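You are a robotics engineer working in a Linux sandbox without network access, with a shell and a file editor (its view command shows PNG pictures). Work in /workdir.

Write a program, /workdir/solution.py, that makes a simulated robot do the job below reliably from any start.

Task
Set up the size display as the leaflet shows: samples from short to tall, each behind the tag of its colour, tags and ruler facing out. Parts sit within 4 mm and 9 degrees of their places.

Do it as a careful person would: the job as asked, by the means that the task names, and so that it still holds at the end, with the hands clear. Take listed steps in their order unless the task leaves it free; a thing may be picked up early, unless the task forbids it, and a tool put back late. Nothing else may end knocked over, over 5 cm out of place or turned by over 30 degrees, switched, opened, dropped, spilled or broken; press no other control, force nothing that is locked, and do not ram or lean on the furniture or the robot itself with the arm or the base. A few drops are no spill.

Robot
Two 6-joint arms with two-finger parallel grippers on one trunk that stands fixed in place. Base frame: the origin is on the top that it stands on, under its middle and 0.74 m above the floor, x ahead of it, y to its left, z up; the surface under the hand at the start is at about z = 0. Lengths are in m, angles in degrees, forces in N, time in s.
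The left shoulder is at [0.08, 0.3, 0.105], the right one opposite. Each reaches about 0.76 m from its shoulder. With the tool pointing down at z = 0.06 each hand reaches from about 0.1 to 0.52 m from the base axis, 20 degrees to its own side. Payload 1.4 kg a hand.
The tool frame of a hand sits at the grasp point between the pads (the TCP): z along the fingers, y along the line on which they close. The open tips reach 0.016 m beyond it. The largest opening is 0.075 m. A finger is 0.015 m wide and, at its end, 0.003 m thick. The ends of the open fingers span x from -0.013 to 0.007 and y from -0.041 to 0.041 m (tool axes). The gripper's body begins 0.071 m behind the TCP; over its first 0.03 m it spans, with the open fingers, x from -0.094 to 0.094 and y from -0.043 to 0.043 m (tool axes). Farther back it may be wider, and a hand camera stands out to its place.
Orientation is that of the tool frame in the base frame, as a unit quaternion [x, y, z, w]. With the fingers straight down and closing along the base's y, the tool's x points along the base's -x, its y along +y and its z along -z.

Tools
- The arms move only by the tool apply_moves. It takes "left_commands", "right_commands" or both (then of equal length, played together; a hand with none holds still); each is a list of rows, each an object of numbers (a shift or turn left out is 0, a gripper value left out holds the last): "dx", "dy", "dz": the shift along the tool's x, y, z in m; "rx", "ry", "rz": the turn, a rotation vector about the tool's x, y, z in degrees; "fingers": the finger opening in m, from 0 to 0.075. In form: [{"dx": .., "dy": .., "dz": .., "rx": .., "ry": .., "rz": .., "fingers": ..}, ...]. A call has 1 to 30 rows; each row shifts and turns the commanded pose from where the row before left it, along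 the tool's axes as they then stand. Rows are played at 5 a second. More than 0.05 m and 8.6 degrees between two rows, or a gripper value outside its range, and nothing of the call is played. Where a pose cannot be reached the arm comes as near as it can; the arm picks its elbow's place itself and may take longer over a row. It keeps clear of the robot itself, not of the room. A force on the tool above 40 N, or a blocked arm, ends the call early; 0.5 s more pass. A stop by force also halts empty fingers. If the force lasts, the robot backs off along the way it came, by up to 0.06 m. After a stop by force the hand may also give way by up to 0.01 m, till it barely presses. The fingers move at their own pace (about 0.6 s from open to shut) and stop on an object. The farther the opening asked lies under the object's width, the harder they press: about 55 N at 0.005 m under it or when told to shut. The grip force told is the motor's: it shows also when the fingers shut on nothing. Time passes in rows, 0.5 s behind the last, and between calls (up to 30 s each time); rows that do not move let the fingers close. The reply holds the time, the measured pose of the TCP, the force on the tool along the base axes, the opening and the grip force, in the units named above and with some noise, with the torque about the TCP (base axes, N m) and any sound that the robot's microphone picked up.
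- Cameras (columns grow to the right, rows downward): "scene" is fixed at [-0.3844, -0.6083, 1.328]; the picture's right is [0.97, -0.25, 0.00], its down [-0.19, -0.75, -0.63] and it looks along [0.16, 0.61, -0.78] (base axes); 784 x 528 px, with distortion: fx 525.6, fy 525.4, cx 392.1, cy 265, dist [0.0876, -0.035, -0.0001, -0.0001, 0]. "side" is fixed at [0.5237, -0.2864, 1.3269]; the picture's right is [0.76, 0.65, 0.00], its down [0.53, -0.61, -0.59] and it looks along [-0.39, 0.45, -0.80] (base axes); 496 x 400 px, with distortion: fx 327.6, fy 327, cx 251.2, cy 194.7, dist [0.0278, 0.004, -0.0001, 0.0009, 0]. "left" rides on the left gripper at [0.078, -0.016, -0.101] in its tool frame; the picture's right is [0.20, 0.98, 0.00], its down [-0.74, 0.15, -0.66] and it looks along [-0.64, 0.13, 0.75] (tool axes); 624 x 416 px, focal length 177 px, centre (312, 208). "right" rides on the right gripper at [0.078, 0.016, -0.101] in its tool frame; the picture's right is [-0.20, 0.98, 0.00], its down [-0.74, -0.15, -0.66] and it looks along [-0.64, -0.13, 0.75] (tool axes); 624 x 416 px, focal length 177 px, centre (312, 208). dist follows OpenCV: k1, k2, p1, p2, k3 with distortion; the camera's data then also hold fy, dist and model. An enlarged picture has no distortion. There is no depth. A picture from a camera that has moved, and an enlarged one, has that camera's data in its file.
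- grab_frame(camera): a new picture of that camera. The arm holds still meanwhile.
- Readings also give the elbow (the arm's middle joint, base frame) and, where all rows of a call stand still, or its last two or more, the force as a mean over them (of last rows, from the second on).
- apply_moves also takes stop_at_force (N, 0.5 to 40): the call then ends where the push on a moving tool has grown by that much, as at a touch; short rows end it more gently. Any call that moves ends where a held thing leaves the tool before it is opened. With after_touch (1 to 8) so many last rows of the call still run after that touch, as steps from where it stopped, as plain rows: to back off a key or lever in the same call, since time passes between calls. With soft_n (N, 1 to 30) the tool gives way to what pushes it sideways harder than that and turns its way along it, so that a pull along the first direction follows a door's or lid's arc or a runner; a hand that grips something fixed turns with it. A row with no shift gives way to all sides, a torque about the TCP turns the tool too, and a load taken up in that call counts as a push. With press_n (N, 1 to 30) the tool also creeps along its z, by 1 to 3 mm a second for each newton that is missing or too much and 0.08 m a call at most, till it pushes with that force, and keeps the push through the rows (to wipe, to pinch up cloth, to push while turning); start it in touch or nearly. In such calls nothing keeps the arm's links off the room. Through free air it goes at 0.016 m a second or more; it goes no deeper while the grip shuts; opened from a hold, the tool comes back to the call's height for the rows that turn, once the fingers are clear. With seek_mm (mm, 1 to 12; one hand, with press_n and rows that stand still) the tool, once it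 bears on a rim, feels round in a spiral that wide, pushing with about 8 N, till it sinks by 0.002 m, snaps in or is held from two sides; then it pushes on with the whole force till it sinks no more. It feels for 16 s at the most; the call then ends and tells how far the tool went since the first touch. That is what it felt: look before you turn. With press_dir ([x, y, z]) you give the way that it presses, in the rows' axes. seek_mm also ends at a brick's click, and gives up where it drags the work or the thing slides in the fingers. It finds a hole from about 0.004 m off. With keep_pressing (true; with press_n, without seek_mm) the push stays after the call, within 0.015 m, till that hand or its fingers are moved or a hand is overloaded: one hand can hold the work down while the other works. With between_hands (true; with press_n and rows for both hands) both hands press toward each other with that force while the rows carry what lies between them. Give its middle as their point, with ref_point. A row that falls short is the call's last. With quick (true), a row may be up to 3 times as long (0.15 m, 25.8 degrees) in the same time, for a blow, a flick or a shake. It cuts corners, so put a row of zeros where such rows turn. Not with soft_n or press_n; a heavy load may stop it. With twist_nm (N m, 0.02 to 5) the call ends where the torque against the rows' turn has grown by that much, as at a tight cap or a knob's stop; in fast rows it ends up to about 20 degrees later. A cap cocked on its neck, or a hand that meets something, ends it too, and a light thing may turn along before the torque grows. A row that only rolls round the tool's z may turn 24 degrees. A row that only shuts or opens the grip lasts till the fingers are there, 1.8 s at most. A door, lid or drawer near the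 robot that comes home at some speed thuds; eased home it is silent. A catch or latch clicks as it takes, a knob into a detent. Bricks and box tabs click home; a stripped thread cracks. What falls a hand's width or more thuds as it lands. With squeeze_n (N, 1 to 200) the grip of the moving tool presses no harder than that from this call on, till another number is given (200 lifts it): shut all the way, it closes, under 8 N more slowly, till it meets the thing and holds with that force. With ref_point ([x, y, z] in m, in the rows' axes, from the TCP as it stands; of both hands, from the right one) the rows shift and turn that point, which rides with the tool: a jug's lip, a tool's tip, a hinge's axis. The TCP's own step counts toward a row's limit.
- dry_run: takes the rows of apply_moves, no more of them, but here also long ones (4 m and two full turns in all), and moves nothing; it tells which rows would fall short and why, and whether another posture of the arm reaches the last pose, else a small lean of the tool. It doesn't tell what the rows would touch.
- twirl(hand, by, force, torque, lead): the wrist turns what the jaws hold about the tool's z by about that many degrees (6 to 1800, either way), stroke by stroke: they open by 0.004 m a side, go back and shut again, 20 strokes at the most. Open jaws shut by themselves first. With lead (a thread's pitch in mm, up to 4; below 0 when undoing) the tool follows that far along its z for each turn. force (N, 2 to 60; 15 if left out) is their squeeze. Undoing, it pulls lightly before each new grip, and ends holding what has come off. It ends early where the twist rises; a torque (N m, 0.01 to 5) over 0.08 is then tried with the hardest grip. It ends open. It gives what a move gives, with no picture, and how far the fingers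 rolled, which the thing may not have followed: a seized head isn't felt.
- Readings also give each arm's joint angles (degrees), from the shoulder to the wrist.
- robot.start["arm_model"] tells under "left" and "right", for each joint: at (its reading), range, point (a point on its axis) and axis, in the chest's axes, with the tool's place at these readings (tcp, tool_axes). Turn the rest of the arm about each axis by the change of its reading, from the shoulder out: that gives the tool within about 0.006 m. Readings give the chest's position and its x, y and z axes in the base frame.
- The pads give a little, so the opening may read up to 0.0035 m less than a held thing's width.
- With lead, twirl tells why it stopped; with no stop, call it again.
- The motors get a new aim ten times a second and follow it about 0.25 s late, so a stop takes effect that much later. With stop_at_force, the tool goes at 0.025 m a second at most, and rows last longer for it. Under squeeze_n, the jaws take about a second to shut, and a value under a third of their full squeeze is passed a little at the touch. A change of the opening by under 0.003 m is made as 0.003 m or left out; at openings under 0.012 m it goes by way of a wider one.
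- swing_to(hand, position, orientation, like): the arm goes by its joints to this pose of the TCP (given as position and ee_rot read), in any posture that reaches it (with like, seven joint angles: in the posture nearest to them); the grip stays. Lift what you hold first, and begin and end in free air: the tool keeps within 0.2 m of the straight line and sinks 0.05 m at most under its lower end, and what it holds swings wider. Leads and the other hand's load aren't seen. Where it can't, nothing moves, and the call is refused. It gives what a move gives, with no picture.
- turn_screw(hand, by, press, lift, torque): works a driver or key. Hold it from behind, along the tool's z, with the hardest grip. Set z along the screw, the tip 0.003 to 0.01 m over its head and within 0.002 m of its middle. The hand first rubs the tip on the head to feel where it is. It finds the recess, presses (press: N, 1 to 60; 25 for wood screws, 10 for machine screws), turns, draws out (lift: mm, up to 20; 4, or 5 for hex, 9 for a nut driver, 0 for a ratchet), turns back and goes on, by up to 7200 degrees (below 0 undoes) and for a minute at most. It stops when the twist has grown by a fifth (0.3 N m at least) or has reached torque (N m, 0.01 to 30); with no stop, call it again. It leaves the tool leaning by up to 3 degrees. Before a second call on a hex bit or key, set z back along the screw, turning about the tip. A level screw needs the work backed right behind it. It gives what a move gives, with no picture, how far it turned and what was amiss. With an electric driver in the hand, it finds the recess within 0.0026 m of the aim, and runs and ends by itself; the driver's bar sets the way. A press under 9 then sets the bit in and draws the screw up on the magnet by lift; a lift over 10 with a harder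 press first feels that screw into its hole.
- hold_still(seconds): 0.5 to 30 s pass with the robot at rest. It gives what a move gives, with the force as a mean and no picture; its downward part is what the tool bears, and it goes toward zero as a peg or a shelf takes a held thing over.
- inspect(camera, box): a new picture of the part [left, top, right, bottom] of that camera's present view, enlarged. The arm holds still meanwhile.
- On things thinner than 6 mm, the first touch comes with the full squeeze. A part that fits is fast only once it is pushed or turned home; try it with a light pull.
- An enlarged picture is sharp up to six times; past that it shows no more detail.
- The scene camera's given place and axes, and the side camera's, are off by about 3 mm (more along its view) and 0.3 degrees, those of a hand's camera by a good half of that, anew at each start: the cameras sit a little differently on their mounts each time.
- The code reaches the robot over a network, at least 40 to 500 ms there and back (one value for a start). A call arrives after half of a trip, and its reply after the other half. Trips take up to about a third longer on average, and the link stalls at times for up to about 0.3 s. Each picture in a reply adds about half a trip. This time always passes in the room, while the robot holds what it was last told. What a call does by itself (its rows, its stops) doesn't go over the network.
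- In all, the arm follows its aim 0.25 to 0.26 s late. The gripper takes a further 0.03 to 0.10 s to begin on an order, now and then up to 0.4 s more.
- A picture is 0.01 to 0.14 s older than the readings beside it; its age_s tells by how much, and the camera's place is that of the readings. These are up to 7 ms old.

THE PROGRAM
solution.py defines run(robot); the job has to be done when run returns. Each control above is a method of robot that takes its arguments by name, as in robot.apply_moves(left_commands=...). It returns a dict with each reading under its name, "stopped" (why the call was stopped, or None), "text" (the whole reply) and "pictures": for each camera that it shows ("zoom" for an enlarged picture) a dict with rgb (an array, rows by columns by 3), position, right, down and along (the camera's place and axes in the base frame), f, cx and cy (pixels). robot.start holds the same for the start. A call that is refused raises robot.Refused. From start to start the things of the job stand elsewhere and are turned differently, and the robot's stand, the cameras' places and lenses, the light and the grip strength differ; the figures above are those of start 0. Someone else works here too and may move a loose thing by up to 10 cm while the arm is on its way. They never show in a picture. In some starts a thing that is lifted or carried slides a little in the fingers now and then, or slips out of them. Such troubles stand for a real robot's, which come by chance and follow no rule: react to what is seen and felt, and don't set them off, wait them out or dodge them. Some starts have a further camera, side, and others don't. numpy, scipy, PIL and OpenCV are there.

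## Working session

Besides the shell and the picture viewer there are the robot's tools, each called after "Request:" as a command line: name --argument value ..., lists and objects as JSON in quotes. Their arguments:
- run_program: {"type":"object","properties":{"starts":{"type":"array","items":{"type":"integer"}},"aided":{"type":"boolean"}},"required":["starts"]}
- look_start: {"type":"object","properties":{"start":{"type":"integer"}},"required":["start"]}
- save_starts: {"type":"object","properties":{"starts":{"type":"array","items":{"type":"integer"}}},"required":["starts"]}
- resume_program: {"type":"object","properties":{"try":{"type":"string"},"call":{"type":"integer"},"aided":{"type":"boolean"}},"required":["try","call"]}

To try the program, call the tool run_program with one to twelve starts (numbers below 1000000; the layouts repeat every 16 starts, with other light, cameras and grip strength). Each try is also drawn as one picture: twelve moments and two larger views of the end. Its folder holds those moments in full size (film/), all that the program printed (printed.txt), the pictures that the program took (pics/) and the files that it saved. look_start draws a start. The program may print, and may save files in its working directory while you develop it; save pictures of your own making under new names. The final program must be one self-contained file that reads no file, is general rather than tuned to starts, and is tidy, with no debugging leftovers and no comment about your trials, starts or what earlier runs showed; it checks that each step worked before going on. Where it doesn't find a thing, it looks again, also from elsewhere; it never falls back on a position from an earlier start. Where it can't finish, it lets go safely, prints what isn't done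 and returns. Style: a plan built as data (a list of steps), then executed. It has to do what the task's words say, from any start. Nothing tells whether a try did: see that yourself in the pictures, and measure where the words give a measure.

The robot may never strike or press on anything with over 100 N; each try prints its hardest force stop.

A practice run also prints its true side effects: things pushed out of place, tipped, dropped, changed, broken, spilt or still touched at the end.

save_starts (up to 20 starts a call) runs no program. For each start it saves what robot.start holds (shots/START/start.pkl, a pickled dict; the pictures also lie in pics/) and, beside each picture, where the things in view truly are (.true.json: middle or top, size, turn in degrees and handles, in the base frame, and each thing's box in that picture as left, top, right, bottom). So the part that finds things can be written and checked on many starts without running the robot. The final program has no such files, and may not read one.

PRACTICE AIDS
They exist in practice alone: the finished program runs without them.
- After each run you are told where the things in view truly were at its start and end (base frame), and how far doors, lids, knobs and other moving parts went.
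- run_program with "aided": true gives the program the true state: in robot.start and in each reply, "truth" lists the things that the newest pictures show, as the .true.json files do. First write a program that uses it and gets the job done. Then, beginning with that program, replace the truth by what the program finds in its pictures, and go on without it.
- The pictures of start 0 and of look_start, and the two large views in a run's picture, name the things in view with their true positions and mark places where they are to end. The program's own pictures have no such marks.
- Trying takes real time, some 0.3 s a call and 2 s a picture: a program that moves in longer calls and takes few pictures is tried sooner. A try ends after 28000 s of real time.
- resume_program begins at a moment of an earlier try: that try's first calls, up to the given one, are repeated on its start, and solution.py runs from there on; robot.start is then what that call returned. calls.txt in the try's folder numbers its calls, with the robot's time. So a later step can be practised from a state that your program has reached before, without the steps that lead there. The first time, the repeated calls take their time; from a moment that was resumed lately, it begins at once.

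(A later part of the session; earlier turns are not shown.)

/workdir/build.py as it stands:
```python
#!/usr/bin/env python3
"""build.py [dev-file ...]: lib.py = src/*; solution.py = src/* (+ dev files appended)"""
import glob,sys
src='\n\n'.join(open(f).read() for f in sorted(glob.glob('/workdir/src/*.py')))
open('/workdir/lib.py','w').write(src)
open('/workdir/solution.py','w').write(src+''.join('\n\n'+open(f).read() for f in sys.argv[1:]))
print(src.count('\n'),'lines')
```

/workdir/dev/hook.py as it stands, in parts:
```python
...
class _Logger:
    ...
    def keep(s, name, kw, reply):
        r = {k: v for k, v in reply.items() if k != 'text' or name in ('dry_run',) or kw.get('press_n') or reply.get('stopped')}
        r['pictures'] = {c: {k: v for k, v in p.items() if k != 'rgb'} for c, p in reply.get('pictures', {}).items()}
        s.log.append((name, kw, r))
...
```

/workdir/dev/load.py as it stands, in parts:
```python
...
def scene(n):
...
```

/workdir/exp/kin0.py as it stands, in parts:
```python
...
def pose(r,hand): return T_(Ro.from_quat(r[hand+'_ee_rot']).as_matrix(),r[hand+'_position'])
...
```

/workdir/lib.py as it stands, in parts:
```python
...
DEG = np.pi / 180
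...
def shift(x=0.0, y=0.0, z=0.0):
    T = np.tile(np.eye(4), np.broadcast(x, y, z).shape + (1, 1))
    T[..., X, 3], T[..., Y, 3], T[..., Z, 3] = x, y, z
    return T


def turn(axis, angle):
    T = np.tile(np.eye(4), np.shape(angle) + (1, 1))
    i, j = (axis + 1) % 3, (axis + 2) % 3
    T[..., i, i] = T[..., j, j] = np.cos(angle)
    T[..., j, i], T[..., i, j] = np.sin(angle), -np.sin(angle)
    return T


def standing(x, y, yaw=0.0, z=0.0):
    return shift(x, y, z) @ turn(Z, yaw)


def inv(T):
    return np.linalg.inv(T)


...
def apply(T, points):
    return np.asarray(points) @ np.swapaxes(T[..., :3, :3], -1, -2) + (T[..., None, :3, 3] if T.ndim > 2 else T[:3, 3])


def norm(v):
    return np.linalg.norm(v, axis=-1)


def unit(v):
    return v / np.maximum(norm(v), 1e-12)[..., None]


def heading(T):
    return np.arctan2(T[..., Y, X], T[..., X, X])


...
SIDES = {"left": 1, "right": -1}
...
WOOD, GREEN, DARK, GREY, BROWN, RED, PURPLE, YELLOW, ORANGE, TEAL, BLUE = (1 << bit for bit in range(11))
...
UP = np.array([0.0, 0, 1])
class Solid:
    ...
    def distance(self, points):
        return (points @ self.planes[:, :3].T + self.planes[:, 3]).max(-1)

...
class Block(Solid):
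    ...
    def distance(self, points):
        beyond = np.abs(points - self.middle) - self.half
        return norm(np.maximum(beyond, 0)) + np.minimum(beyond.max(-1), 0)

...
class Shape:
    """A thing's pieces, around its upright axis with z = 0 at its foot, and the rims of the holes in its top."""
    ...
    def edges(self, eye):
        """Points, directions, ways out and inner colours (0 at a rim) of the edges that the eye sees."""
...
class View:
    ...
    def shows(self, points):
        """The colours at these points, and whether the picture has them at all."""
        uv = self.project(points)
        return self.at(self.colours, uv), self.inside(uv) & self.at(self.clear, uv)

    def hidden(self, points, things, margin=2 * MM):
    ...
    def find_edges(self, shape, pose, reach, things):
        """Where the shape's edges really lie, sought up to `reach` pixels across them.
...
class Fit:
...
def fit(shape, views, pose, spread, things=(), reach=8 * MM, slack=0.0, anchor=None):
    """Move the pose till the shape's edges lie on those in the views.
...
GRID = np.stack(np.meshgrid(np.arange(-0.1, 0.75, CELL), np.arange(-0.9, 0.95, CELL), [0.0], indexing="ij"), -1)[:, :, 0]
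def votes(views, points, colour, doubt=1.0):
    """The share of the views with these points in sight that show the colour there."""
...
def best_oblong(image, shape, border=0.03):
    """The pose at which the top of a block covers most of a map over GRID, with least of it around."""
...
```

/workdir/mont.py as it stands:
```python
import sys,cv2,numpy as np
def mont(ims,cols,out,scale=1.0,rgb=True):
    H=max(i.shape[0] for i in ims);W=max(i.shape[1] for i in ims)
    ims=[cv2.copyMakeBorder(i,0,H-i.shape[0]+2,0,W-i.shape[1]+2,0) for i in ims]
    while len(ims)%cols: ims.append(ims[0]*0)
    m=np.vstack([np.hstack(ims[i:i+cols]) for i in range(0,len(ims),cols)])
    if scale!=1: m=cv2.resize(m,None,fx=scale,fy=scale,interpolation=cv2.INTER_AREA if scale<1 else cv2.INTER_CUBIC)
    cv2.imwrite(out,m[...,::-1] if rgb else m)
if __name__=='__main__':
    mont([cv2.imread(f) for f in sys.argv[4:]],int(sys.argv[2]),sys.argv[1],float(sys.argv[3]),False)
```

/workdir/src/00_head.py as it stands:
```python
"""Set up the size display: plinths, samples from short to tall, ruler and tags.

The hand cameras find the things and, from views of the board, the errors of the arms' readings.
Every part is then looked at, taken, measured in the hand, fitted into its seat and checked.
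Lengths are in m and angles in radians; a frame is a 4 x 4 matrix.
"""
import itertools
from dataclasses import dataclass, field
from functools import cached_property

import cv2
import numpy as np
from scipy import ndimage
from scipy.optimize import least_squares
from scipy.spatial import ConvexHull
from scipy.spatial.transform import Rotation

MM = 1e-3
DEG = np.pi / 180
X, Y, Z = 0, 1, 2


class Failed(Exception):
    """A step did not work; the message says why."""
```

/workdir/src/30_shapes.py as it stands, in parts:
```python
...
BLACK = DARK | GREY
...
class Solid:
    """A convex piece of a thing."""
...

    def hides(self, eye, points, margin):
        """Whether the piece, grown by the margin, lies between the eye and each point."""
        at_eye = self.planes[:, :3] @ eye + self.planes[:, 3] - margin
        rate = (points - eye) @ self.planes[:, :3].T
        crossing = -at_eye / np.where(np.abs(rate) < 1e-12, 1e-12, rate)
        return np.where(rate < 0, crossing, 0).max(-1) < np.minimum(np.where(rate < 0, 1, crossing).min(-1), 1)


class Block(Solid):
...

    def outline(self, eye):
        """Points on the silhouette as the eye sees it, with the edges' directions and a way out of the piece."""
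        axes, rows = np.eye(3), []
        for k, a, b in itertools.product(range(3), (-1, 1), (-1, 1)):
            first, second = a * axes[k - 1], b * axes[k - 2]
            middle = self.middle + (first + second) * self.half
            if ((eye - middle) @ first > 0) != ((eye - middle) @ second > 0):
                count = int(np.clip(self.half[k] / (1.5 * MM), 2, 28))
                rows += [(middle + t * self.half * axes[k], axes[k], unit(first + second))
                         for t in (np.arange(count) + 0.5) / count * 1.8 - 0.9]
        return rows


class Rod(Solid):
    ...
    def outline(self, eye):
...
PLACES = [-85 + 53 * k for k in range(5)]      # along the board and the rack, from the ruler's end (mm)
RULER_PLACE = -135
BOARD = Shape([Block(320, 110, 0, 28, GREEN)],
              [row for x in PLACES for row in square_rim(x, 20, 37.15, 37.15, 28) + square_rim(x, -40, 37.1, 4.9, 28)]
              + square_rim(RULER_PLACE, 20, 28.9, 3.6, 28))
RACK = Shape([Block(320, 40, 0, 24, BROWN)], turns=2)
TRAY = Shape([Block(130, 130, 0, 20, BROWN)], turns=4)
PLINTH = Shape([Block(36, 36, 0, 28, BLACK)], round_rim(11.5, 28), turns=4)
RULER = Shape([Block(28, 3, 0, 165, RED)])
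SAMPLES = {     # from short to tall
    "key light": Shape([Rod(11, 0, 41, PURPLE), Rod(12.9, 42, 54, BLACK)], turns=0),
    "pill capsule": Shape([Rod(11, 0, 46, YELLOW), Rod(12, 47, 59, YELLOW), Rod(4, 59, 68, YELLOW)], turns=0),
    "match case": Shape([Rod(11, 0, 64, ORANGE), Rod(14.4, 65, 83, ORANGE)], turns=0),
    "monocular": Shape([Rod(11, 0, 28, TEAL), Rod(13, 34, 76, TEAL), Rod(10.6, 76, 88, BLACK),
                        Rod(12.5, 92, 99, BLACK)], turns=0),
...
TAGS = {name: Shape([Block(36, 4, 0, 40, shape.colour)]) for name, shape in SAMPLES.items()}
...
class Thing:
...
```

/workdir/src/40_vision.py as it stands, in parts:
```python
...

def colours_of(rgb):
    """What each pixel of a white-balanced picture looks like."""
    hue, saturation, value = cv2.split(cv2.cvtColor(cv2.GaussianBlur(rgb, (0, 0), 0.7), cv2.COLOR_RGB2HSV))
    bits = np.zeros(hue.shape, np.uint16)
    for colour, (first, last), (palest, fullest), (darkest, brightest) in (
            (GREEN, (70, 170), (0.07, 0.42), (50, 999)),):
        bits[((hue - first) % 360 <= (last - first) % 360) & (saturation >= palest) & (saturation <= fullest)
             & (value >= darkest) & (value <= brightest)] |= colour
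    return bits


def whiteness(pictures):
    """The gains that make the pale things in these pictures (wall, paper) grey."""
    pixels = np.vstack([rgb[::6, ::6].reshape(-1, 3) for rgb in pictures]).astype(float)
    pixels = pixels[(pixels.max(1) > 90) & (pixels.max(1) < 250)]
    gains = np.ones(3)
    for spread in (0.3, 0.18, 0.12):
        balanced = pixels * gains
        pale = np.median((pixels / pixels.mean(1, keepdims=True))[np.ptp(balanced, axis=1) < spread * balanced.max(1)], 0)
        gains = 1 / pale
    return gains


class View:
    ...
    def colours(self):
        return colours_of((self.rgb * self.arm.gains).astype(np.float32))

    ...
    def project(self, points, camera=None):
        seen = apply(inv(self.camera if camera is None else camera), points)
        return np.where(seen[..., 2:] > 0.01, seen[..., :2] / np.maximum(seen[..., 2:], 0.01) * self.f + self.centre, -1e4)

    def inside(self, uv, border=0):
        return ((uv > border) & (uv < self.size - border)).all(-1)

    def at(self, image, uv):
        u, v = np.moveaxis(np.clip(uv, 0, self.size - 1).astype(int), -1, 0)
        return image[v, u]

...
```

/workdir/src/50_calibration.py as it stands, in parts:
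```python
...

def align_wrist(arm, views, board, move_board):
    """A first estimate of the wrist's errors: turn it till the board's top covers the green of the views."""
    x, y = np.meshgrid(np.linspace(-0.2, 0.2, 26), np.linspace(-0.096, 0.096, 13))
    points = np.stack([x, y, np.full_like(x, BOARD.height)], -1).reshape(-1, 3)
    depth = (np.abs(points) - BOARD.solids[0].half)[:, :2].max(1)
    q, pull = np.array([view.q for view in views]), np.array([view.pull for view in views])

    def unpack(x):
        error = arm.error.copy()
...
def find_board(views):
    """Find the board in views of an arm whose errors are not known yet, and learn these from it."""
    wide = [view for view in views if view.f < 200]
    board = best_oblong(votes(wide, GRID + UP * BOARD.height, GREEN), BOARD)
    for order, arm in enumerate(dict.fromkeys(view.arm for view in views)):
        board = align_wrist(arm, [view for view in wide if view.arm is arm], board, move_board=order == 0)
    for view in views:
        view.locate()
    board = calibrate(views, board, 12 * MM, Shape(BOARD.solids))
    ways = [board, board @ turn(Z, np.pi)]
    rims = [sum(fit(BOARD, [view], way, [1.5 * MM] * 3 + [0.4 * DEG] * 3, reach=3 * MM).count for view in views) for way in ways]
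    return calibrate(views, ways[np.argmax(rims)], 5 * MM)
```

View /workdir/tmp/a.png

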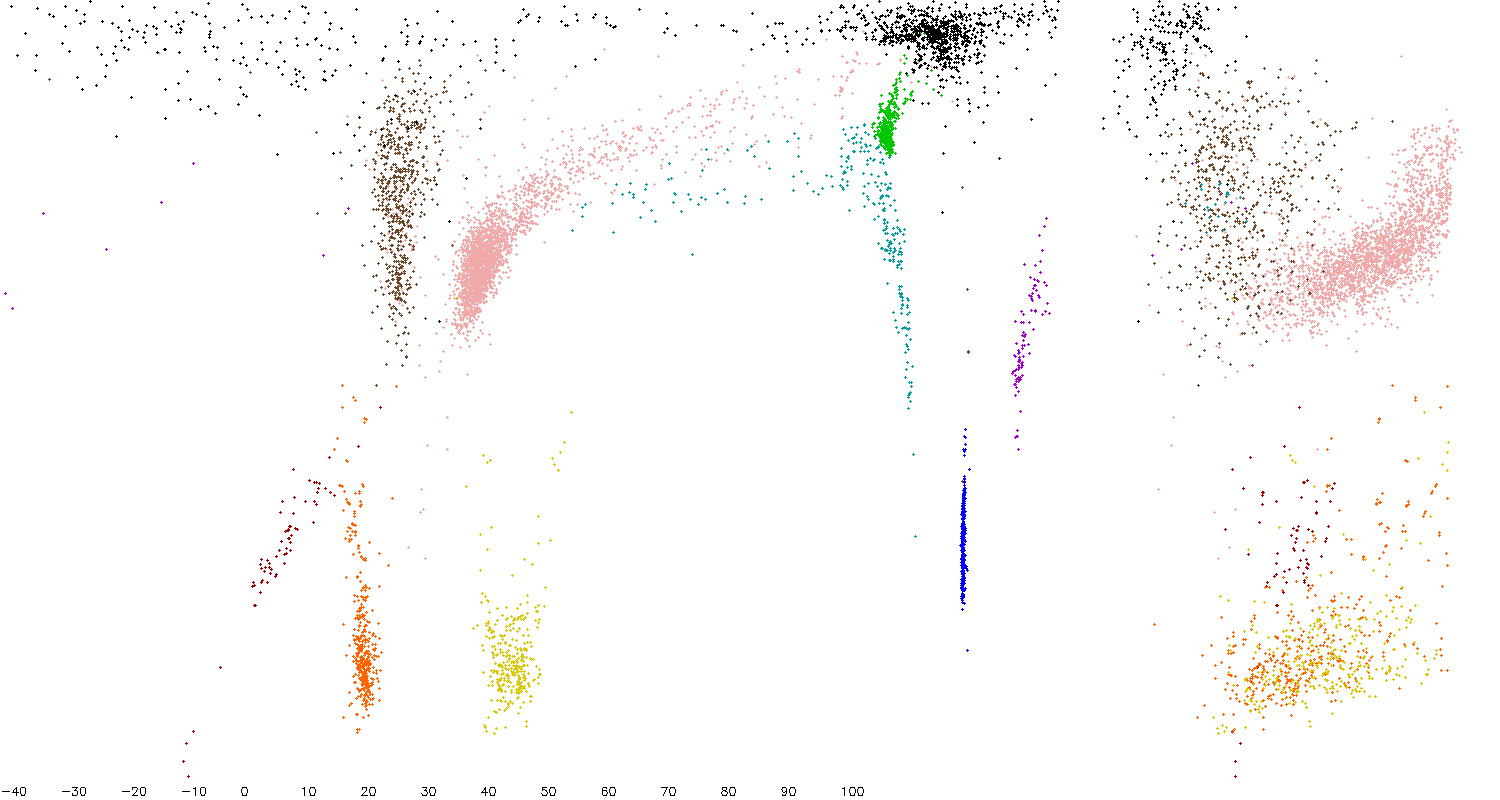

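```bash
cd /workdir && python3 - <<'EOF'
p='/workdir/src/40_vision.py';s=open(p).read()
a=s.index('def colours_of');b=s.index('def whiteness')
s=s[:a]+'''LOOKS = [   # hue in degrees, saturation, value
    (WOOD, (32, 52), (0.16, 0.6), (70, 999)), (WOOD, (32, 85), (0.07, 0.4), (200, 999)),
    (GREEN, (88, 185), (0.07, 0.36), (70, 999)), (BROWN, (8, 32), (0.1, 0.58), (35, 180)),
    (DARK, (0, 359.99), (0, 0.5), (0, 72)), (GREY, (0, 359.99), (0, 0.12), (50, 999)),
    (RED, (335, 14), (0.48, 1), (35, 999)), (ORANGE, (12, 29), (0.55, 1), (55, 999)),
    (YELLOW, (34, 64), (0.56, 1), (55, 999)), (TEAL, (100, 198), (0.22, 1), (20, 999)),
    (TEAL, (55, 170), (0.15, 1), (20, 115)), (BLUE, (205, 248), (0.33, 1), (25, 999)),
    (PURPLE, (255, 335), (0.2, 1), (25, 999))]


def colours_of(rgb, gains):
    """What each pixel of a picture looks like."""
    balanced = np.where(rgb < 250, np.minimum(rgb * gains, 255), 255).astype(np.float32)
    hue, saturation, value = cv2.split(cv2.cvtColor(cv2.GaussianBlur(balanced, (0, 0), 0.7), cv2.COLOR_RGB2HSV))
    bits = np.zeros(hue.shape, np.uint16)
    for colour, (first, last), (palest, fullest), (darkest, brightest) in LOOKS:
        bits[((hue - first) % 360 <= (last - first) % 360) & (saturation >= palest) & (saturation <= fullest)
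             & (value >= darkest) & (value <= brightest)] |= colour
    return bits


'''+s[b:]
s=s.replace("colours_of((self.rgb * self.arm.gains).astype(np.float32))","colours_of(self.rgb, self.arm.gains)")
open(p,'w').write(s)
EOF
python3 build.py && cd dev && cat > t_ortho.py <<'EOF'
from load import *
arms,V,th=scene(int(sys.argv[1]))
def ortho(O,U,W,nu,nw,step):
    P=O+np.arange(nu)[None,:,None]*step*np.array(U)+np.arange(nw)[:,None,None]*step*np.array(W);S=[]
    for v in V:
        if v.f<200: continue
        uv=v.project(P);ok=v.inside(uv)&v.at(v.clear,uv)
        if ok.mean()>.02: S.append(np.where(ok[...,None],v.at(v.rgb,uv)*v.arm.gains,np.nan).astype(np.float32))
    return np.nan_to_num(np.nanmedian(S,0)).clip(0,255).astype(np.uint8)
import warnings;warnings.simplefilter('ignore')
a=ortho(np.array([.75,.95,0]),[0,-1,0],[-1,0,0],800,425,.002)
pen=[t for t in th if t.name=='penlight'][0].pose[:3,3];b=ortho(pen*[1,1,0]+[.15,.15,.02],[0,-1,0],[-1,0,0],300,300,.001)
z=[v for v in V if v.f<200]
mont([a,b,z[3].rgb,z[11].rgb],2,'/workdir/tmp/a.png')
print(th[0].pose[:3,3])
EOF
python3 t_ortho.py 4
```

```text
650 lines
[0.375 0.278 0.   ]
```

View /workdir/tmp/a.png

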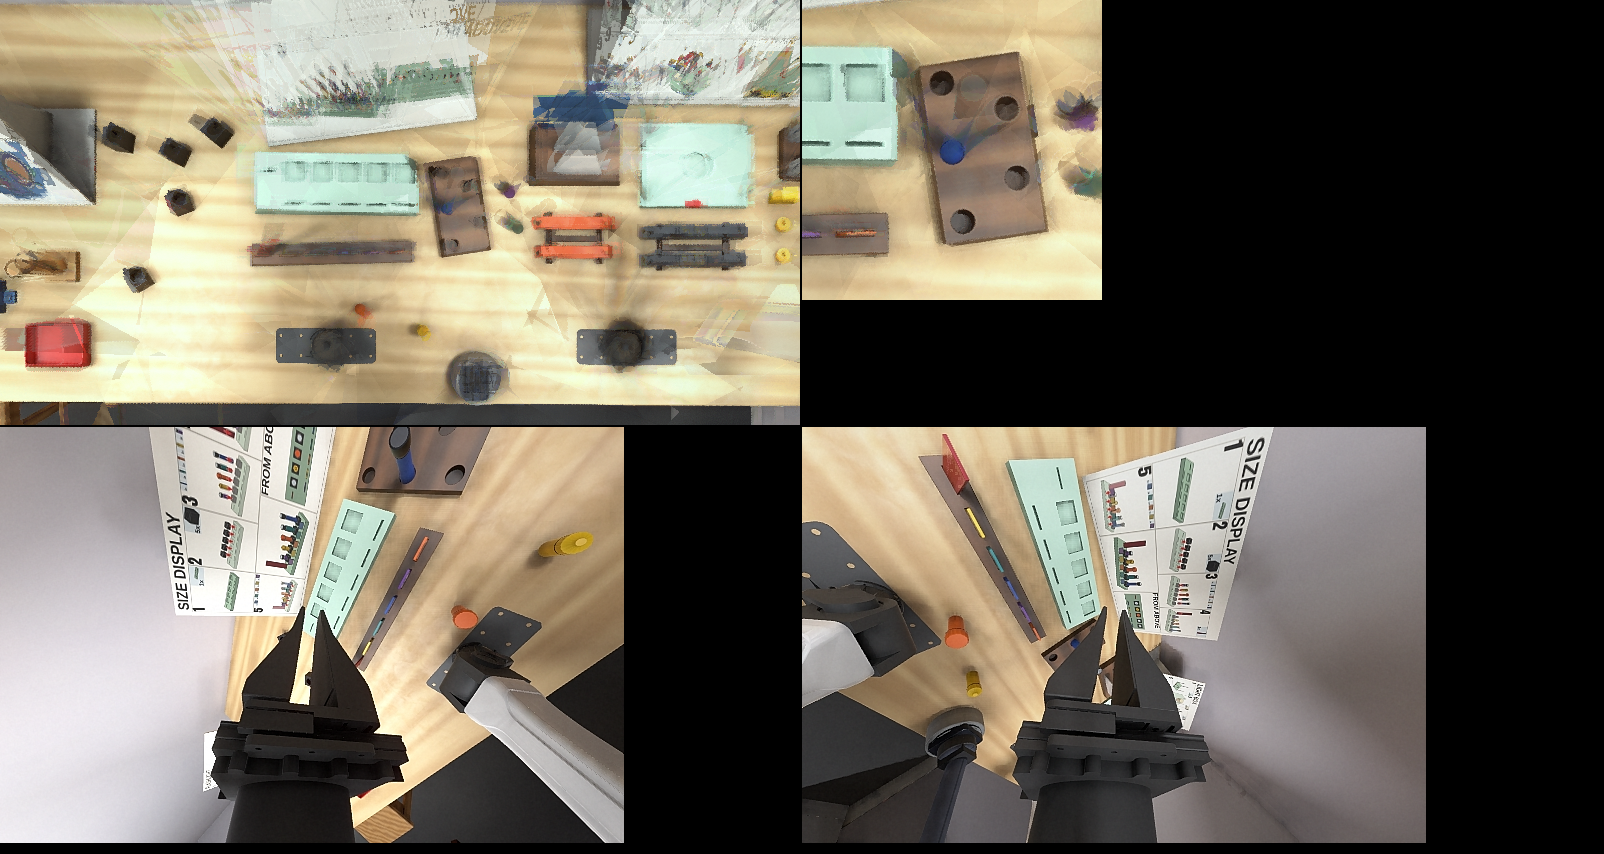

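```bash
cd /workdir/dev && python3 - <<'EOF'
from load import *
arms,V,th=scene(4);z=[v for v in V if v.f<200]
A=np.array([.458,.406,0]);B=np.array([.51,-.002,0]);u=unit(A-B);n=np.cross(u,UP)
for v,uv,C in((z[3],(176,188),A),(z[11],(417,212),B)):
    d=v.camera[:3,:3]@np.r_[(np.array(uv)-v.centre)/v.f,1];e=v.camera[:3,3];p=e+d*((C-e)@u)/(d@u);print(p,(p-C)@n,np.degrees(np.arctan2((p-C)@n,p[2])),norm(p-C))
W=[v for v in V if v.f<200]
for n in (4,0,9):
  arms,V,th=scene(n);W=[v for v in V if v.f<200];rack=[t for t in th if t.name=='rack'][0]
  m=votes(W,GRID+UP*.02,BROWN);pen=[t for t in th if t.name=='penlight'][0].pose
  m*=norm(GRID-pen[:3,3])<.16;m*=rack.distance(GRID)>.005
  P=best_oblong(m,Shape([Block(180,105,0,20,BROWN)]));out=[]
  for L in(176,180,184):
   for w in(96,100,104,108):
    for h in(16,18,20,22):
      f=fit(Shape([Block(L,w,0,h,BROWN)]),[v for v in V if v.f>200 and v.shows(P[None,:3,3])[1][0]][:8],P,[.01,.01,1e-4,1e-3,1e-3,.1],th,.008);out.append((f.count,L,w,h))
  print(sorted(out)[::-1][:4],(inv(f.pose)@pen)[:3,3],heading(f.pose)/DEG)
EOF
```

```text
[0.589 0.423 0.271] 0.1320546006273942 25.98674119148909 0.301382263798728
[0.666 0.018 0.264] 0.15700005978314552 30.719883489394277 0.3073362799476361
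[(459, 180, 100, 18), (455, 180, 100, 20), (422, 180, 96, 22), (409, 176, 100, 20)] [-0.     0.034  0.005] 8.802151174941244
[(404, 180, 100, 20), (383, 180, 96, 20), (380, 176, 100, 20), (378, 180, 100, 18)] [0.002 0.024 0.005] 0.09560246692446436
[(541, 180, 100, 20), (526, 180, 100, 18), (500, 180, 100, 22), (496, 176, 100, 22)] [-0.002  0.035  0.005] 9.199585610037397
```

```bash
cd /workdir && python3 - <<'EOF'
p='/workdir/src/30_shapes.py';s=open(p).read()
s=s.replace("TRAY = Shape([Block(130, 130, 0, 20, BROWN)], turns=4)\n","""TRAY = Shape([Block(180, 100, 0, 20, BROWN)], turns=2)
LEAFLET = Shape([Block(420, 1, 0, 297, GREY),      # the sheet and the easel behind it, before they lean back
                 Solid([(x * MM, y * MM, z * MM) for x in (-205, 205) for y, z in ((2, 5), (2, 292), (170, 90))])])
LEAFLET_LEAN = turn(X, -27 * DEG)
""")
s=s.replace('''    def hides(self, eye, points, margin):''','''    def outline(self, eye):
        return []

    def hides(self, eye, points, margin):''')
open(p,'w').write(s)
p='/workdir/src/50_calibration.py';s=open(p).read()
a=s.index('CELL = ');b=s.index('def align_wrist')
s=s[:a]+s[b:];s=s.replace("best_oblong(votes(wide, GRID + UP * BOARD.height, GREEN), BOARD)","best_oblong(votes(wide, GRID + UP * BOARD.height, GREEN), BOARD)[1]")
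open(p,'w').write(s)
open('/workdir/src/45_search.py','w').write('''# ---------------------------------------------------------------- finding things

CELL = 5 * MM
GRID = np.stack(np.meshgrid(np.arange(-0.06, 0.78, CELL), np.arange(-0.9, 0.95, CELL), [0.0], indexing="ij"), -1)[:, :, 0]


def tally(views, points, colour):
    """How many views show the colour at each point, and how many have the point in sight."""
    agree, asked = np.zeros((2,) + points.shape[:-1])
    for view in views:
        colours, in_sight = view.shows(points)
        agree += in_sight & (colours & colour > 0)
        asked += in_sight
    return agree, asked


def votes(views, points, colour):
    agree, asked = tally(views, points, colour)
    return agree / (asked + 1)


def best_match(image, template, yaws):
    """The score and pose at which a template (a function of x and y) best matches a map over GRID."""
    span = np.arange(-50, 51) * CELL
    offsets = np.stack(np.meshgrid(span, span, indexing="ij"), -1)
    best = (-np.inf, None)
    for yaw in yaws:
        score = cv2.filter2D(image, -1, template(*np.moveaxis(offsets @ turn(Z, yaw)[:2, :2], -1, 0)),
                             borderType=cv2.BORDER_CONSTANT)
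        if score.max() > best[0]:
            best = (score.max(), standing(*GRID.reshape(-1, 3)[score.argmax(), :2], yaw))
    return best


def best_oblong(image, shape):
    """Where the top of a block covers most of a map, with least of it around."""
    def template(x, y):
        beyond = np.maximum(np.abs(x) - shape.solids[0].half[X], np.abs(y) - shape.solids[0].half[Y])
        inner, ring = beyond < 0, (beyond >= 0) & (beyond < 0.025)
        return inner / inner.sum() - 0.6 * ring / ring.sum()
    return best_match(image, template, np.arange(0, 180, 3) * DEG)


def best_views(views, shape, pose, things, count=6):
    """The views that show most of a thing at this pose."""
    points = apply(pose, (shape.corners[::3] + shape.corners.mean(0)) / 2)
    worth = []
    for view in views:
        seen = view.shows(points)[1]
        if seen.any():
            seen &= ~view.hidden(points, things)
        worth.append(seen.mean() ** 2 * np.sqrt(view.f) / norm(points[0] - view.camera[:3, 3]))
    return [views[k] for k in np.argsort(worth)[::-1][:count] if worth[k] > 0]


def sliding(pose, along, yaw, up=0.3 * MM, tilt=0.1 * DEG):
    """The covariance of the twist of a thing that may have slid and turned on a level top."""
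    axes = np.kron(np.eye(2), pose[:3, :3])
    return axes.T @ np.diag(np.square([along, along, up, tilt, tilt, yaw])) @ axes


def settle(shape, views, pose, things, reach=10 * MM, yaw=10 * DEG):
    """Fit a thing that rests near this pose to the views that show it best."""
    views = best_views(views, shape, pose, things)
    if not views:
        return Fit(pose, 0, 0, np.zeros((6, 6)))
    return fit(shape, views, pose, sliding(pose, reach, yaw), things, reach, slack=1 * MM)


def search(shape, views, rest, things, allowed=True, tries=5):
    """Fits of a thing that rests in this way anywhere on the bench, the best first."""
    body = apply(rest, shape.solids[0].corners)
    rest = shift(*-body.mean(0)[:2]) @ rest
    low, high = body[:, Z].min(), body[:, Z].max()
    colour = DARK if shape.colour == BLACK else shape.colour
    image = np.mean([votes(views, GRID + UP * (low + t * (high - low)), colour) for t in (0.3, 0.55, 0.8)], axis=0)
    image = ndimage.gaussian_filter(image, 1) - ndimage.uniform_filter(image, 17) * (1.5 if colour == DARK else 0.5)
    peaks = (image == ndimage.maximum_filter(image, 7)) & (image > 0.06) & allowed
    for thing in things:
        peaks[peaks] = thing.distance(GRID[peaks] + UP * (low + high) / 2) > 2 * MM
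    upright = abs(rest[Z, Z]) > 0.9
    yaws = np.arange(0, 360 // shape.turns, 30) if upright and shape.turns else [0] if upright else np.arange(0, 360, 30)
    fits = []
    for x, y, _ in GRID[peaks][np.argsort(-image[peaks])[:tries]]:
        fits.append(max((settle(shape, views, standing(x, y, yaw * DEG) @ rest, things, yaw=15 * DEG if len(yaws) > 1 else 1e-4)
                         for yaw in yaws), key=merit))
    return sorted(fits, key=merit, reverse=True)


def merit(seen):
    return seen.support * seen.count / (seen.count + 15)


def find_leaflets(views, things):
    """Leaflets show on the bench as a straight edge with paper behind it and none before or beside it."""
    def template(x, y):
        strip = (np.abs(x) < 0.21) & (y > 0) & (y < 0.015)
        before = (np.abs(x) < 0.21) & (y < 0) & (y > -0.015)
        beside = (np.abs(x) > 0.215) & (np.abs(x) < 0.24) & (y > 0) & (y < 0.015)
        return (1.0 * strip - before - 2.0 * beside) / strip.sum()

    paper, found = votes(views, GRID, GREY), []
    x, z = np.meshgrid(np.linspace(-0.19, 0.19, 30), np.linspace(0.02, 0.27, 20))
    for _ in range(4):
        score, pose = best_match(paper, template, np.arange(-180, 180, 4) * DEG)
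        if score < 0.25:
            break
        local = apply(inv(pose), GRID)
        paper[(np.abs(local[..., X]) < 0.3) & (local[..., Y] > -0.02)] = 0
        seen = settle(LEAFLET, views, pose @ LEAFLET_LEAN, things, 20 * MM, 3 * DEG)
        blank = votes(views, apply(seen.pose, np.stack([x, 0 * x, z], -1).reshape(-1, 3)), GREY)
        if seen.support > 0.3 and blank.mean() > 0.3:
            found.append(Thing("leaflet", LEAFLET, seen.pose))
    return found
''')
open('/workdir/src/55_scene.py','w').write('''# ---------------------------------------------------------------- the scene

FOOTPRINTS = [Thing("arm's foot", Shape([Block(74, 204, 0, 12, DARK)]), shift(0.06, 0.3 * side)) for side in SIDES.values()]
FOOTPRINTS.append(Thing("mast's foot", Shape([Rod(62, 0, 70, DARK)]), np.eye(4)))
CLUTTER_CELL = 2 * CELL


class Scene:
    """Where the things of the job are, and how far each point is from everything else on the bench."""

    def __init__(self, views, board):
        self.board = Thing("display board", BOARD, board)
        self.things = [self.board]
        self.parts = {}
        wide = [view for view in views if view.f < 200]
        self.things += find_leaflets(wide, self.things)
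        self.find_rack(views)
        self.find_loose_parts(views)
        self.map_clutter(wide)

    def add(self, name, shape, pose):
        self.things.append(Thing(name, shape, pose))
        self.parts[name] = self.things[-1]

    def others(self, *things):
        return [thing for thing in self.things if thing not in things]

    def find_rack(self, views):
        """The rack, with the ruler and the tags in it."""
        lit = BROWN | RED | PURPLE | YELLOW | ORANGE | TEAL | BLUE
        top = GRID + UP * RACK.height
        image = np.minimum(votes(views, top, lit), 3 * ndimage.uniform_filter(votes(views, top, BROWN), 7))
        rack = settle(RACK, views, best_oblong(image, RACK)[1], self.things, yaw=2 * DEG)
        if rack.support < 0.4:
            return
        self.rack = Thing("tag rack", RACK, rack.pose)
        self.things.append(self.rack)

        def likeness(shape, pose):
            x, z = np.meshgrid(np.linspace(-13, 13, 5), np.linspace(0.55, 0.98, 6) * shape.height / MM)
            return votes(views, apply(pose, np.stack([x, 0 * x, z], -1).reshape(-1, 3) * MM), shape.colour).mean()

        ends = [rack.pose @ turn(Z, yaw) for yaw in (0, np.pi)]
        self.rack.pose = max(ends, key=lambda end: likeness(RULER, end @ shift(RULER_PLACE * MM, 0, 4 * MM)))
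        self.add("ruler", RULER, self.rack.pose @ shift(RULER_PLACE * MM, 0, 4 * MM))
        slots = [self.rack.pose @ shift(x * MM, 0, 12 * MM) for x in PLACES]
        scores = np.array([[likeness(shape, slot) for slot in slots] for shape in TAGS.values()])
        for (name, shape), k in zip(TAGS.items(), linear_sum_assignment(-scores)[1]):
            self.add(f"{name} tag", shape, slots[k])
        print("  tags", scores.max(1).round(2), np.sort(scores, 1)[:, -2].round(2), round(rack.support, 2))

    def find_loose_parts(self, views):
        free = np.min([thing.distance(GRID + UP * 0.005) for thing in self.things + FOOTPRINTS], axis=0) > 5 * MM
        near = norm(GRID - self.board.pose[:3, 3]) < 0.38
        tray = settle(TRAY, views, best_oblong(votes(views, GRID + UP * TRAY.height, BROWN) * (free & near), TRAY)[1],
                      self.things, yaw=2 * DEG)
        in_tray = np.zeros_like(free)
        if tray.support > 0.4:
            self.things.append(Thing("tray", TRAY, tray.pose))
            in_tray = self.things[-1].distance(GRID + UP * 0.01) < 0
        print("  tray", round(tray.support, 2))
        for name, shape in SAMPLES.items():
            fits = search(shape, views, np.eye(4), self.things, free & ~in_tray, 4)
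            fits += search(shape, views, shift(z=5 * MM), self.things, in_tray, 1)
            fits.sort(key=merit, reverse=True)
            print("  ", name, [round(merit(f), 2) for f in fits])
            if fits and merit(fits[0]) > 0.4:
                self.add(name, shape, fits[0].pose)
        fits = search(PLINTH, views, np.eye(4), self.things, free, 14)
        print("   plinths", [round(merit(f), 2) for f in fits])
        for k, seen in enumerate(fits[:5]):
            if merit(seen) > 0.4:
                self.add(f"plinth {k + 1}", PLINTH, seen.pose)

    def map_clutter(self, views):
        """Whatever else stands about: space counts as taken up to where rays to the bare bench pass."""
        ground = GRID[::2, ::2]
        known = np.min([thing.distance(ground + UP * 0.005) for thing in self.things + FOOTPRINTS], axis=0) < 14 * MM
        for leaflet in (thing for thing in self.things if thing.shape is LEAFLET):
            local = apply(inv(leaflet.pose @ inv(LEAFLET_LEAN)), ground)
            known |= (np.abs(local[..., X]) < 0.225) & (local[..., Y] > -0.02) & (local[..., Y] < 0.2)
        taken = np.zeros(ground.shape[:2] + (50,), bool)
        column = ~known & (ground[..., X] > -0.03)
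        for level in range(27):
            agree, asked = tally(views, ground[column] + UP * level * CLUTTER_CELL, WOOD)
            column[column] = agree < np.clip(0.2 * asked, 0.9, 1.9)
            taken[..., level] = column
        taken &= ndimage.binary_opening(taken[..., 0], np.ones((2, 2)))[..., None]
        self.heights = taken.sum(-1) * CLUTTER_CELL
        self.clutter = (ndimage.distance_transform_edt(~taken) - 0.5).astype(np.float32) * CLUTTER_CELL

    def clutter_distance(self, points):
        cells = np.moveaxis((points - GRID[0, 0]) / CLUTTER_CELL, -1, 0)
        return ndimage.map_coordinates(self.clutter, cells, order=1, mode="nearest")
''')
p='/workdir/src/00_head.py';s=open(p).read()
s=s.replace("import least_squares","import least_squares, linear_sum_assignment");open(p,'w').write(s)
EOF
cat > dev/t_scene.py <<'EOF'
from load import *
import time
for n in map(int,sys.argv[1:]):
    arms,V,th=scene(n);t0=time.time();print('L',n);S=Scene(V,th[0].pose);out=[]
    for t in th[1:]:
        c=[o for o in S.things if o.shape is t.shape]
        if not c: out.append(t.name+' MISSING');continue
        o=min(c,key=lambda o:norm(o.pose[:3,3]-t.pose[:3,3]));d=norm(o.pose[:3,3]-t.pose[:3,3])/MM
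        a=heading(inv(t.pose)@o.pose)/DEG;m=360/t.shape.turns if t.shape.turns else 1e-9;a=(a+m/2)%m-m/2
        if d>9 or abs(a)>4: out.append('%s %.0fmm %.0fdeg'%(t.name,d,a))
    print('  ==>',out,'leaflets',sum(t.shape is LEAFLET for t in S.things),round(time.time()-t0),'s',flush=True)
    im=cv2.applyColorMap((S.heights/.27*255).astype(np.uint8),cv2.COLORMAP_TURBO)[...,::-1].copy();im[S.heights==0]=235;im=cv2.resize(im,None,fx=3,fy=3,interpolation=cv2.INTER_NEAREST)
    for t in S.things:
        c=((apply(t.pose,t.shape.corners)[:,:2]-GRID[0,0,:2])/CLUTTER_CELL+.5)*3;cv2.polylines(im,[cv2.convexHull(c[:,::-1].astype(np.int32))],True,(0,0,0))
    cv2.imwrite(f'/workdir/tmp/map{n:02d}.png',im[::-1,::-1,::-1])
    pickle.dump(([(t.name,t.pose) for t in S.things],S.clutter,S.heights),open(f'/workdir/tmp/scene{n}.pkl','wb'))
EOF
python3 build.py && cd dev && export OMP_NUM_THREADS=1 && (python3 t_scene.py 0 4 > ../tmp/o1 2>&1 & python3 t_scene.py 8 12 > ../tmp/o2 2>&1; wait); cat ../tmp/o1 ../tmp/o2 | sed 's/np.float64//g'
```

```text
839 lines
L 0
  tags [0.79 0.36 0.61 0.72 0.62] [0.   0.   0.05 0.   0.  ] 0.86
  tray 0.6
   key light [0.36]
   pill capsule [0.89, 0.34, 0.32, 0.27]
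   match case [0.69, 0.18, 0.13, 0.08]
   monocular [0.53, 0.13, 0.03, 0.02]
   penlight [0.22, 0.2, 0.18, 0.12]
   plinths [0.68, 0.65, 0.59, 0.54, 0.32, 0.23, 0.23, 0.21, 0.17, 0.14, 0.14, 0.13, 0.11, 0.11]
  ==> ['plinth 119mm 28deg', 'key light MISSING', 'penlight MISSING'] leaflets 3 29 s
L 4
  tags [0.75 0.19 0.35 0.69 0.66] [0. 0. 0. 0. 0.] 0.85
  tray 0.84
   key light [0.69]
   pill capsule [0.93, 0.29, 0.28, 0.22]
   match case [0.85, 0.15, 0.14, 0.14]
   monocular [0.53, 0.13, 0.11, 0.0]
   penlight [0.25, 0.19, 0.18, 0.09]
   plinths [0.83, 0.81, 0.81, 0.66, 0.65, 0.11, 0.11, 0.11, 0.1, 0.09, 0.08, 0.07, 0.06, 0.05]
  ==> ['penlight MISSING'] leaflets 0 25 s
L 8
  tags [0.63 0.04 0.5  0.43 0.49] [0. 0. 0. 0. 0.] 0.78
  tray 0.91
   key light [0.25]
   pill capsule [0.83, 0.33, 0.29, 0.15]
   match case [0.76, 0.11, 0.08, 0.07]
   monocular [0.23, 0.23, 0.13, 0.04]
   penlight [0.2, 0.16, 0.13, 0.09]
   plinths [0.68, 0.61, 0.61, 0.54, 0.29, 0.14, 0.14, 0.14, 0.13, 0.12, 0.12, 0.12, 0.11, 0.07]
  ==> ['key light MISSING', 'plinth 122mm 35deg', 'monocular MISSING', 'penlight MISSING'] leaflets 0 25 s
L 12
  tags [0.74 0.54 0.63 0.72 0.68] [0.   0.   0.01 0.   0.  ] 0.86
  tray 0.65
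   key light [0.52]
   pill capsule [0.85, 0.33, 0.32, 0.17]
   match case [0.82, 0.14, 0.11, 0.08]
   monocular [0.44, 0.12, 0.03, 0.03]
   penlight [0.34, 0.24, 0.19, 0.17]
   plinths [0.91, 0.74, 0.68, 0.57, 0.53, 0.27, 0.26, 0.23, 0.22, 0.19, 0.18, 0.16, 0.16, 0.14]
  ==> ['penlight MISSING'] leaflets 3 27 s
```

```bash
cd /workdir/dev && cat >> load.py <<'EOF'
def crop(v,shape,pose,things=(),size=240,slack=3):
    eye=v.camera[:3,3];P=apply(pose,shape.edges(apply(inv(pose),eye))[0]);uv=v.project(P);keep=v.inside(uv,4);keep[keep]=~v.hidden(P[keep],things)
    off,_=v.find_edges(shape,pose,slack,things);c=v.project(apply(pose,shape.corners));c=c[v.inside(c,-100)] if v.inside(c,-100).any() else c
    m=(c.max(0)+c.min(0))/2;k=size/(np.ptp(c,axis=0).max()*1.25+12);A=np.array([[k,0,size/2-k*(m[0]-.5)-.5],[0,k,size/2-k*(m[1]-.5)-.5]])
    im=cv2.warpAffine(v.rgb,A,(size,size),flags=cv2.INTER_CUBIC);im=(255*(im/255)**.7).astype(np.uint8)
    for p,o in zip(uv[keep],off): cv2.circle(im,tuple((((p-m)*k+size/2-.5)*16).astype(int)),18,(255,0,0) if np.isnan(o) else (0,255,0) if abs(o)<1.3 else (255,255,0),-1,cv2.LINE_AA,4)
    return im
EOF
python3 - <<'EOF'
from load import *
ims=[]
for n,names in ((8,('penlight','key light','monocular')),(0,('penlight','key light'))):
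    arms,V,th=scene(n)
    for t in th:
        if t.name in names:
            o=[x for x in th if x is not t];f=settle(t.shape,V,t.pose,o,yaw=1e-4);print(t.name,f.support,f.count,(f.pose-t.pose)[:3,3]/MM)
            r=[crop(v,t.shape,f.pose,o) for v in best_views(V,t.shape,t.pose,o)];ims+=r+[r[0]*0]*(6-len(r))
mont(ims,6,'/workdir/tmp/a.png')
EOF
```

```text
key light 0.4262295081967213 130 [ 0.328 -2.573  0.05 ]
monocular 0.26976744186046514 116 [ 0.246 -2.146  0.05 ]
penlight 0.651252408477842 338 [ 0.777 -0.921  0.08 ]
key light 0.40808823529411764 111 [ 0.705 -1.945 -0.022]
penlight 0.7452631578947368 354 [ 1.5   -0.225  0.063]
```

View /workdir/tmp/a.png

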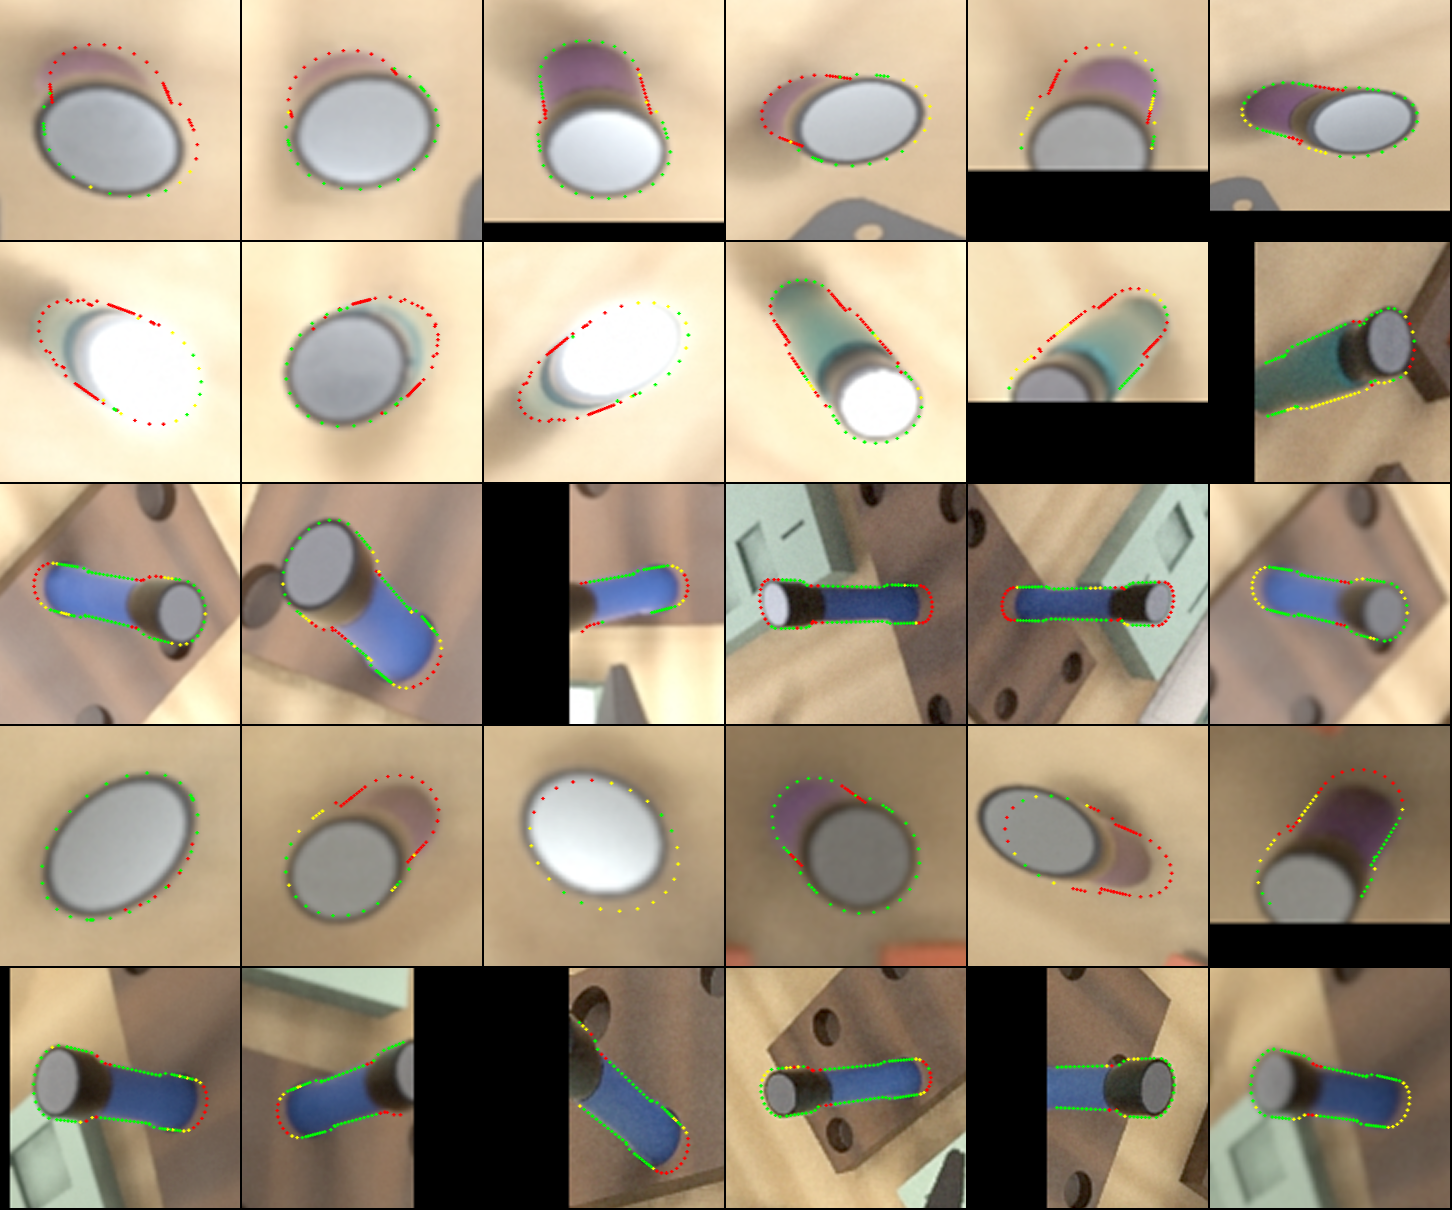

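```bash
cd /workdir && python3 - <<'EOF'
p='/workdir/src/45_search.py';s=open(p).read()
s=s.replace("""        worth.append(seen.mean() ** 2 * np.sqrt(view.f) / norm(points[0] - view.camera[:3, 3]))
""","""        ray = points[0] - view.camera[:3, 3]
        slant = min(norm(unit(ray)[:2]), 0.55) ** 2     # from straight above, things glare and their sides fade
        worth.append(seen.mean() ** 2 * np.sqrt(view.f) / norm(ray) * slant)
""")
s=s.replace("things, reach, slack=1 * MM)","things, reach, slack=2 * MM)")
s=s.replace("    body = apply(rest, shape.solids[0].corners)\n","    body = apply(rest, np.vstack([solid.corners for solid in shape.solids if solid.colour == shape.colour]))\n")
open(p,'w').write(s)
p='/workdir/src/40_vision.py';s=open(p).read()
s=s.replace("(PURPLE, (255, 335), (0.2, 1), (25, 999))]","(PURPLE, (255, 350), (0.14, 0.75), (25, 999))]")
open(p,'w').write(s)
EOF
python3 build.py && cd dev && export OMP_NUM_THREADS=1 && (python3 t_scene.py 0 4 1 2 > ../tmp/o1 2>&1 & python3 t_scene.py 8 12 3 5 > ../tmp/o2 2>&1; wait); cat ../tmp/o1 ../tmp/o2 | sed 's/np.float64//g' | cut -c1-100 | tr -d '\n' | sed 's/L /\nL /g; s/  */ /g'; python3 ../mont.py ../tmp/a.png 3 1 ../tmp/map{00,01,02,03,04,05,08,12}.png
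```

```text
841 lines

L 0 tags [0.83 0.37 0.6 0.73 0.62] [0. 0. 0.05 0. 0. ] 0.73 tray 0.8 key light [0.55, 0.07] pill capsule [0.89, 0.33, 0.27, 0.26] match case [0.8, 0.21, 0.13, 0.1] monocular [0.79, 0.14, 0.11, 0.03] penlight [0.81, 0.23, 0.2, 0.17, 0.16] plinths [0.74, 0.53, 0.53, 0.49, 0.32, 0.31, 0.29, 0.26, 0.24, 0.23, 0.21, 0.19, 0.18, 0.12] ==> ['plinth 119mm 26deg'] leaflets 3 26 s
L 4 tags [0.78 0.19 0.3 0.68 0.65] [0.01 0. 0. 0. 0. ] 0.74 tray 0.82 key light [0.79, 0.21, 0.15] pill capsule [0.92, 0.28, 0.21, 0.2] match case [0.75, 0.4, 0.3, 0.24] monocular [0.79, 0.19, 0.07, 0.06] penlight [0.84, 0.25, 0.23, 0.19, 0.14] plinths [0.83, 0.81, 0.81, 0.7, 0.59, 0.17, 0.15, 0.15, 0.15, 0.14, 0.13, 0.13, 0.13, 0.13] ==> [] leaflets 0 26 s
L 1 tags [0.78 0.48 0.54 0.71 0.7 ] [0. 0. 0.01 0. 0. ] 0.82 tray 0.84 key light [0.81] pill capsule [0.92, 0.38, 0.32, 0.3] match case [0.92, 0.3, 0.28, 0.25] monocular [0.84, 0.12, 0.06, 0.02] penlight [0.8, 0.31, 0.3, 0.19, 0.19] plinths [0.81, 0.77, 0.71, 0.69, 0.68, 0.36, 0.36, 0.35, 0.33, 0.3, 0.24, 0.21, 0.2, 0.15] ==> [] leaflets 2 27 s
L 2 tags [0.72 0.44 0.46 0.62 0.52] [0. 0. 0. 0. 0.] 0.8 tray 0.92 key light [0.88, 0.05] pill capsule [0.92, 0.27, 0.26, 0.24] match case [0.86, 0.32, 0.25, 0.16] monocular [0.84, 0.07, 0.05, 0.04] penlight [0.73, 0.35, 0.18, 0.18, 0.13] plinths [0.92, 0.84, 0.81, 0.81, 0.79, 0.27, 0.26, 0.23, 0.2, 0.2, 0.17, 0.16, 0.1, 0.09] ==> [] leaflets 3 26 s
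L 8 tags [0.7 0.04 0.5 0.42 0.49] [0.01 0. 0. 0. 0. ] 0.49 tray 0.89 key light [0.52, 0.11, 0.01] pill capsule [0.83, 0.33, 0.2, 0.18] match case [0.69, 0.28, 0.13, 0.12] monocular [0.69, 0.16, 0.09, 0.08, 0.06] penlight [0.73, 0.19, 0.17, 0.16, 0.12] plinths [0.68, 0.61, 0.55, 0.54, 0.41, 0.22, 0.2, 0.19, 0.18, 0.17, 0.16, 0.15, 0.12, 0.09] ==> [] leaflets 0 25 s
L 12 tags [0.8 0.57 0.65 0.74 0.73] [0. 0. 0.02 0. 0. ] 0.78 tray 0.7 key light [0.43] pill capsule [0.89, 0.32, 0.21, 0.2] match case [0.92, 0.34, 0.25, 0.19] monocular [0.86, 0.14, 0.13, 0.11] penlight [0.79, 0.35, 0.3, 0.21, 0.11] plinths [0.92, 0.85, 0.71, 0.7, 0.55, 0.3, 0.27, 0.26, 0.25, 0.24, 0.21, 0.16, 0.16, 0.14] ==> ['plinth 2mm -5deg'] leaflets 3 26 s
L 3 tags [0.81 0.42 0.65 0.76 0.72] [0.01 0. 0.07 0. 0. ] 0.78 tray 0.75 key light [0.73] pill capsule [0.88, 0.4, 0.39, 0.38] match case [0.92, 0.25, 0.23, 0.15] monocular [0.73, 0.21, 0.05, 0.04] penlight [0.83, 0.38, 0.3, 0.17, 0.11] plinths [0.85, 0.81, 0.67, 0.41, 0.34, 0.33, 0.31, 0.3, 0.3, 0.25, 0.23, 0.23, 0.19, 0.18] ==> ['plinth 5mm -35deg', 'plinth 101mm -9deg'] leaflets 4 28 s
L 5 tags [0.81 0.56 0.56 0.69 0.67] [0. 0. 0.04 0. 0. ] 0.73 tray 0.74 key light [0.68, 0.1] pill capsule [0.9, 0.31, 0.29, 0.23] match case [0.75, 0.29, 0.19, 0.15] monocular [0.8, 0.09, 0.09, 0.05] penlight [0.82, 0.4, 0.23, 0.14, 0.12] plinths [0.88, 0.85, 0.78, 0.73, 0.57, 0.36, 0.33, 0.32, 0.26, 0.25, 0.23, 0.22, 0.12, 0.12] ==> [] leaflets 3 26 s
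```

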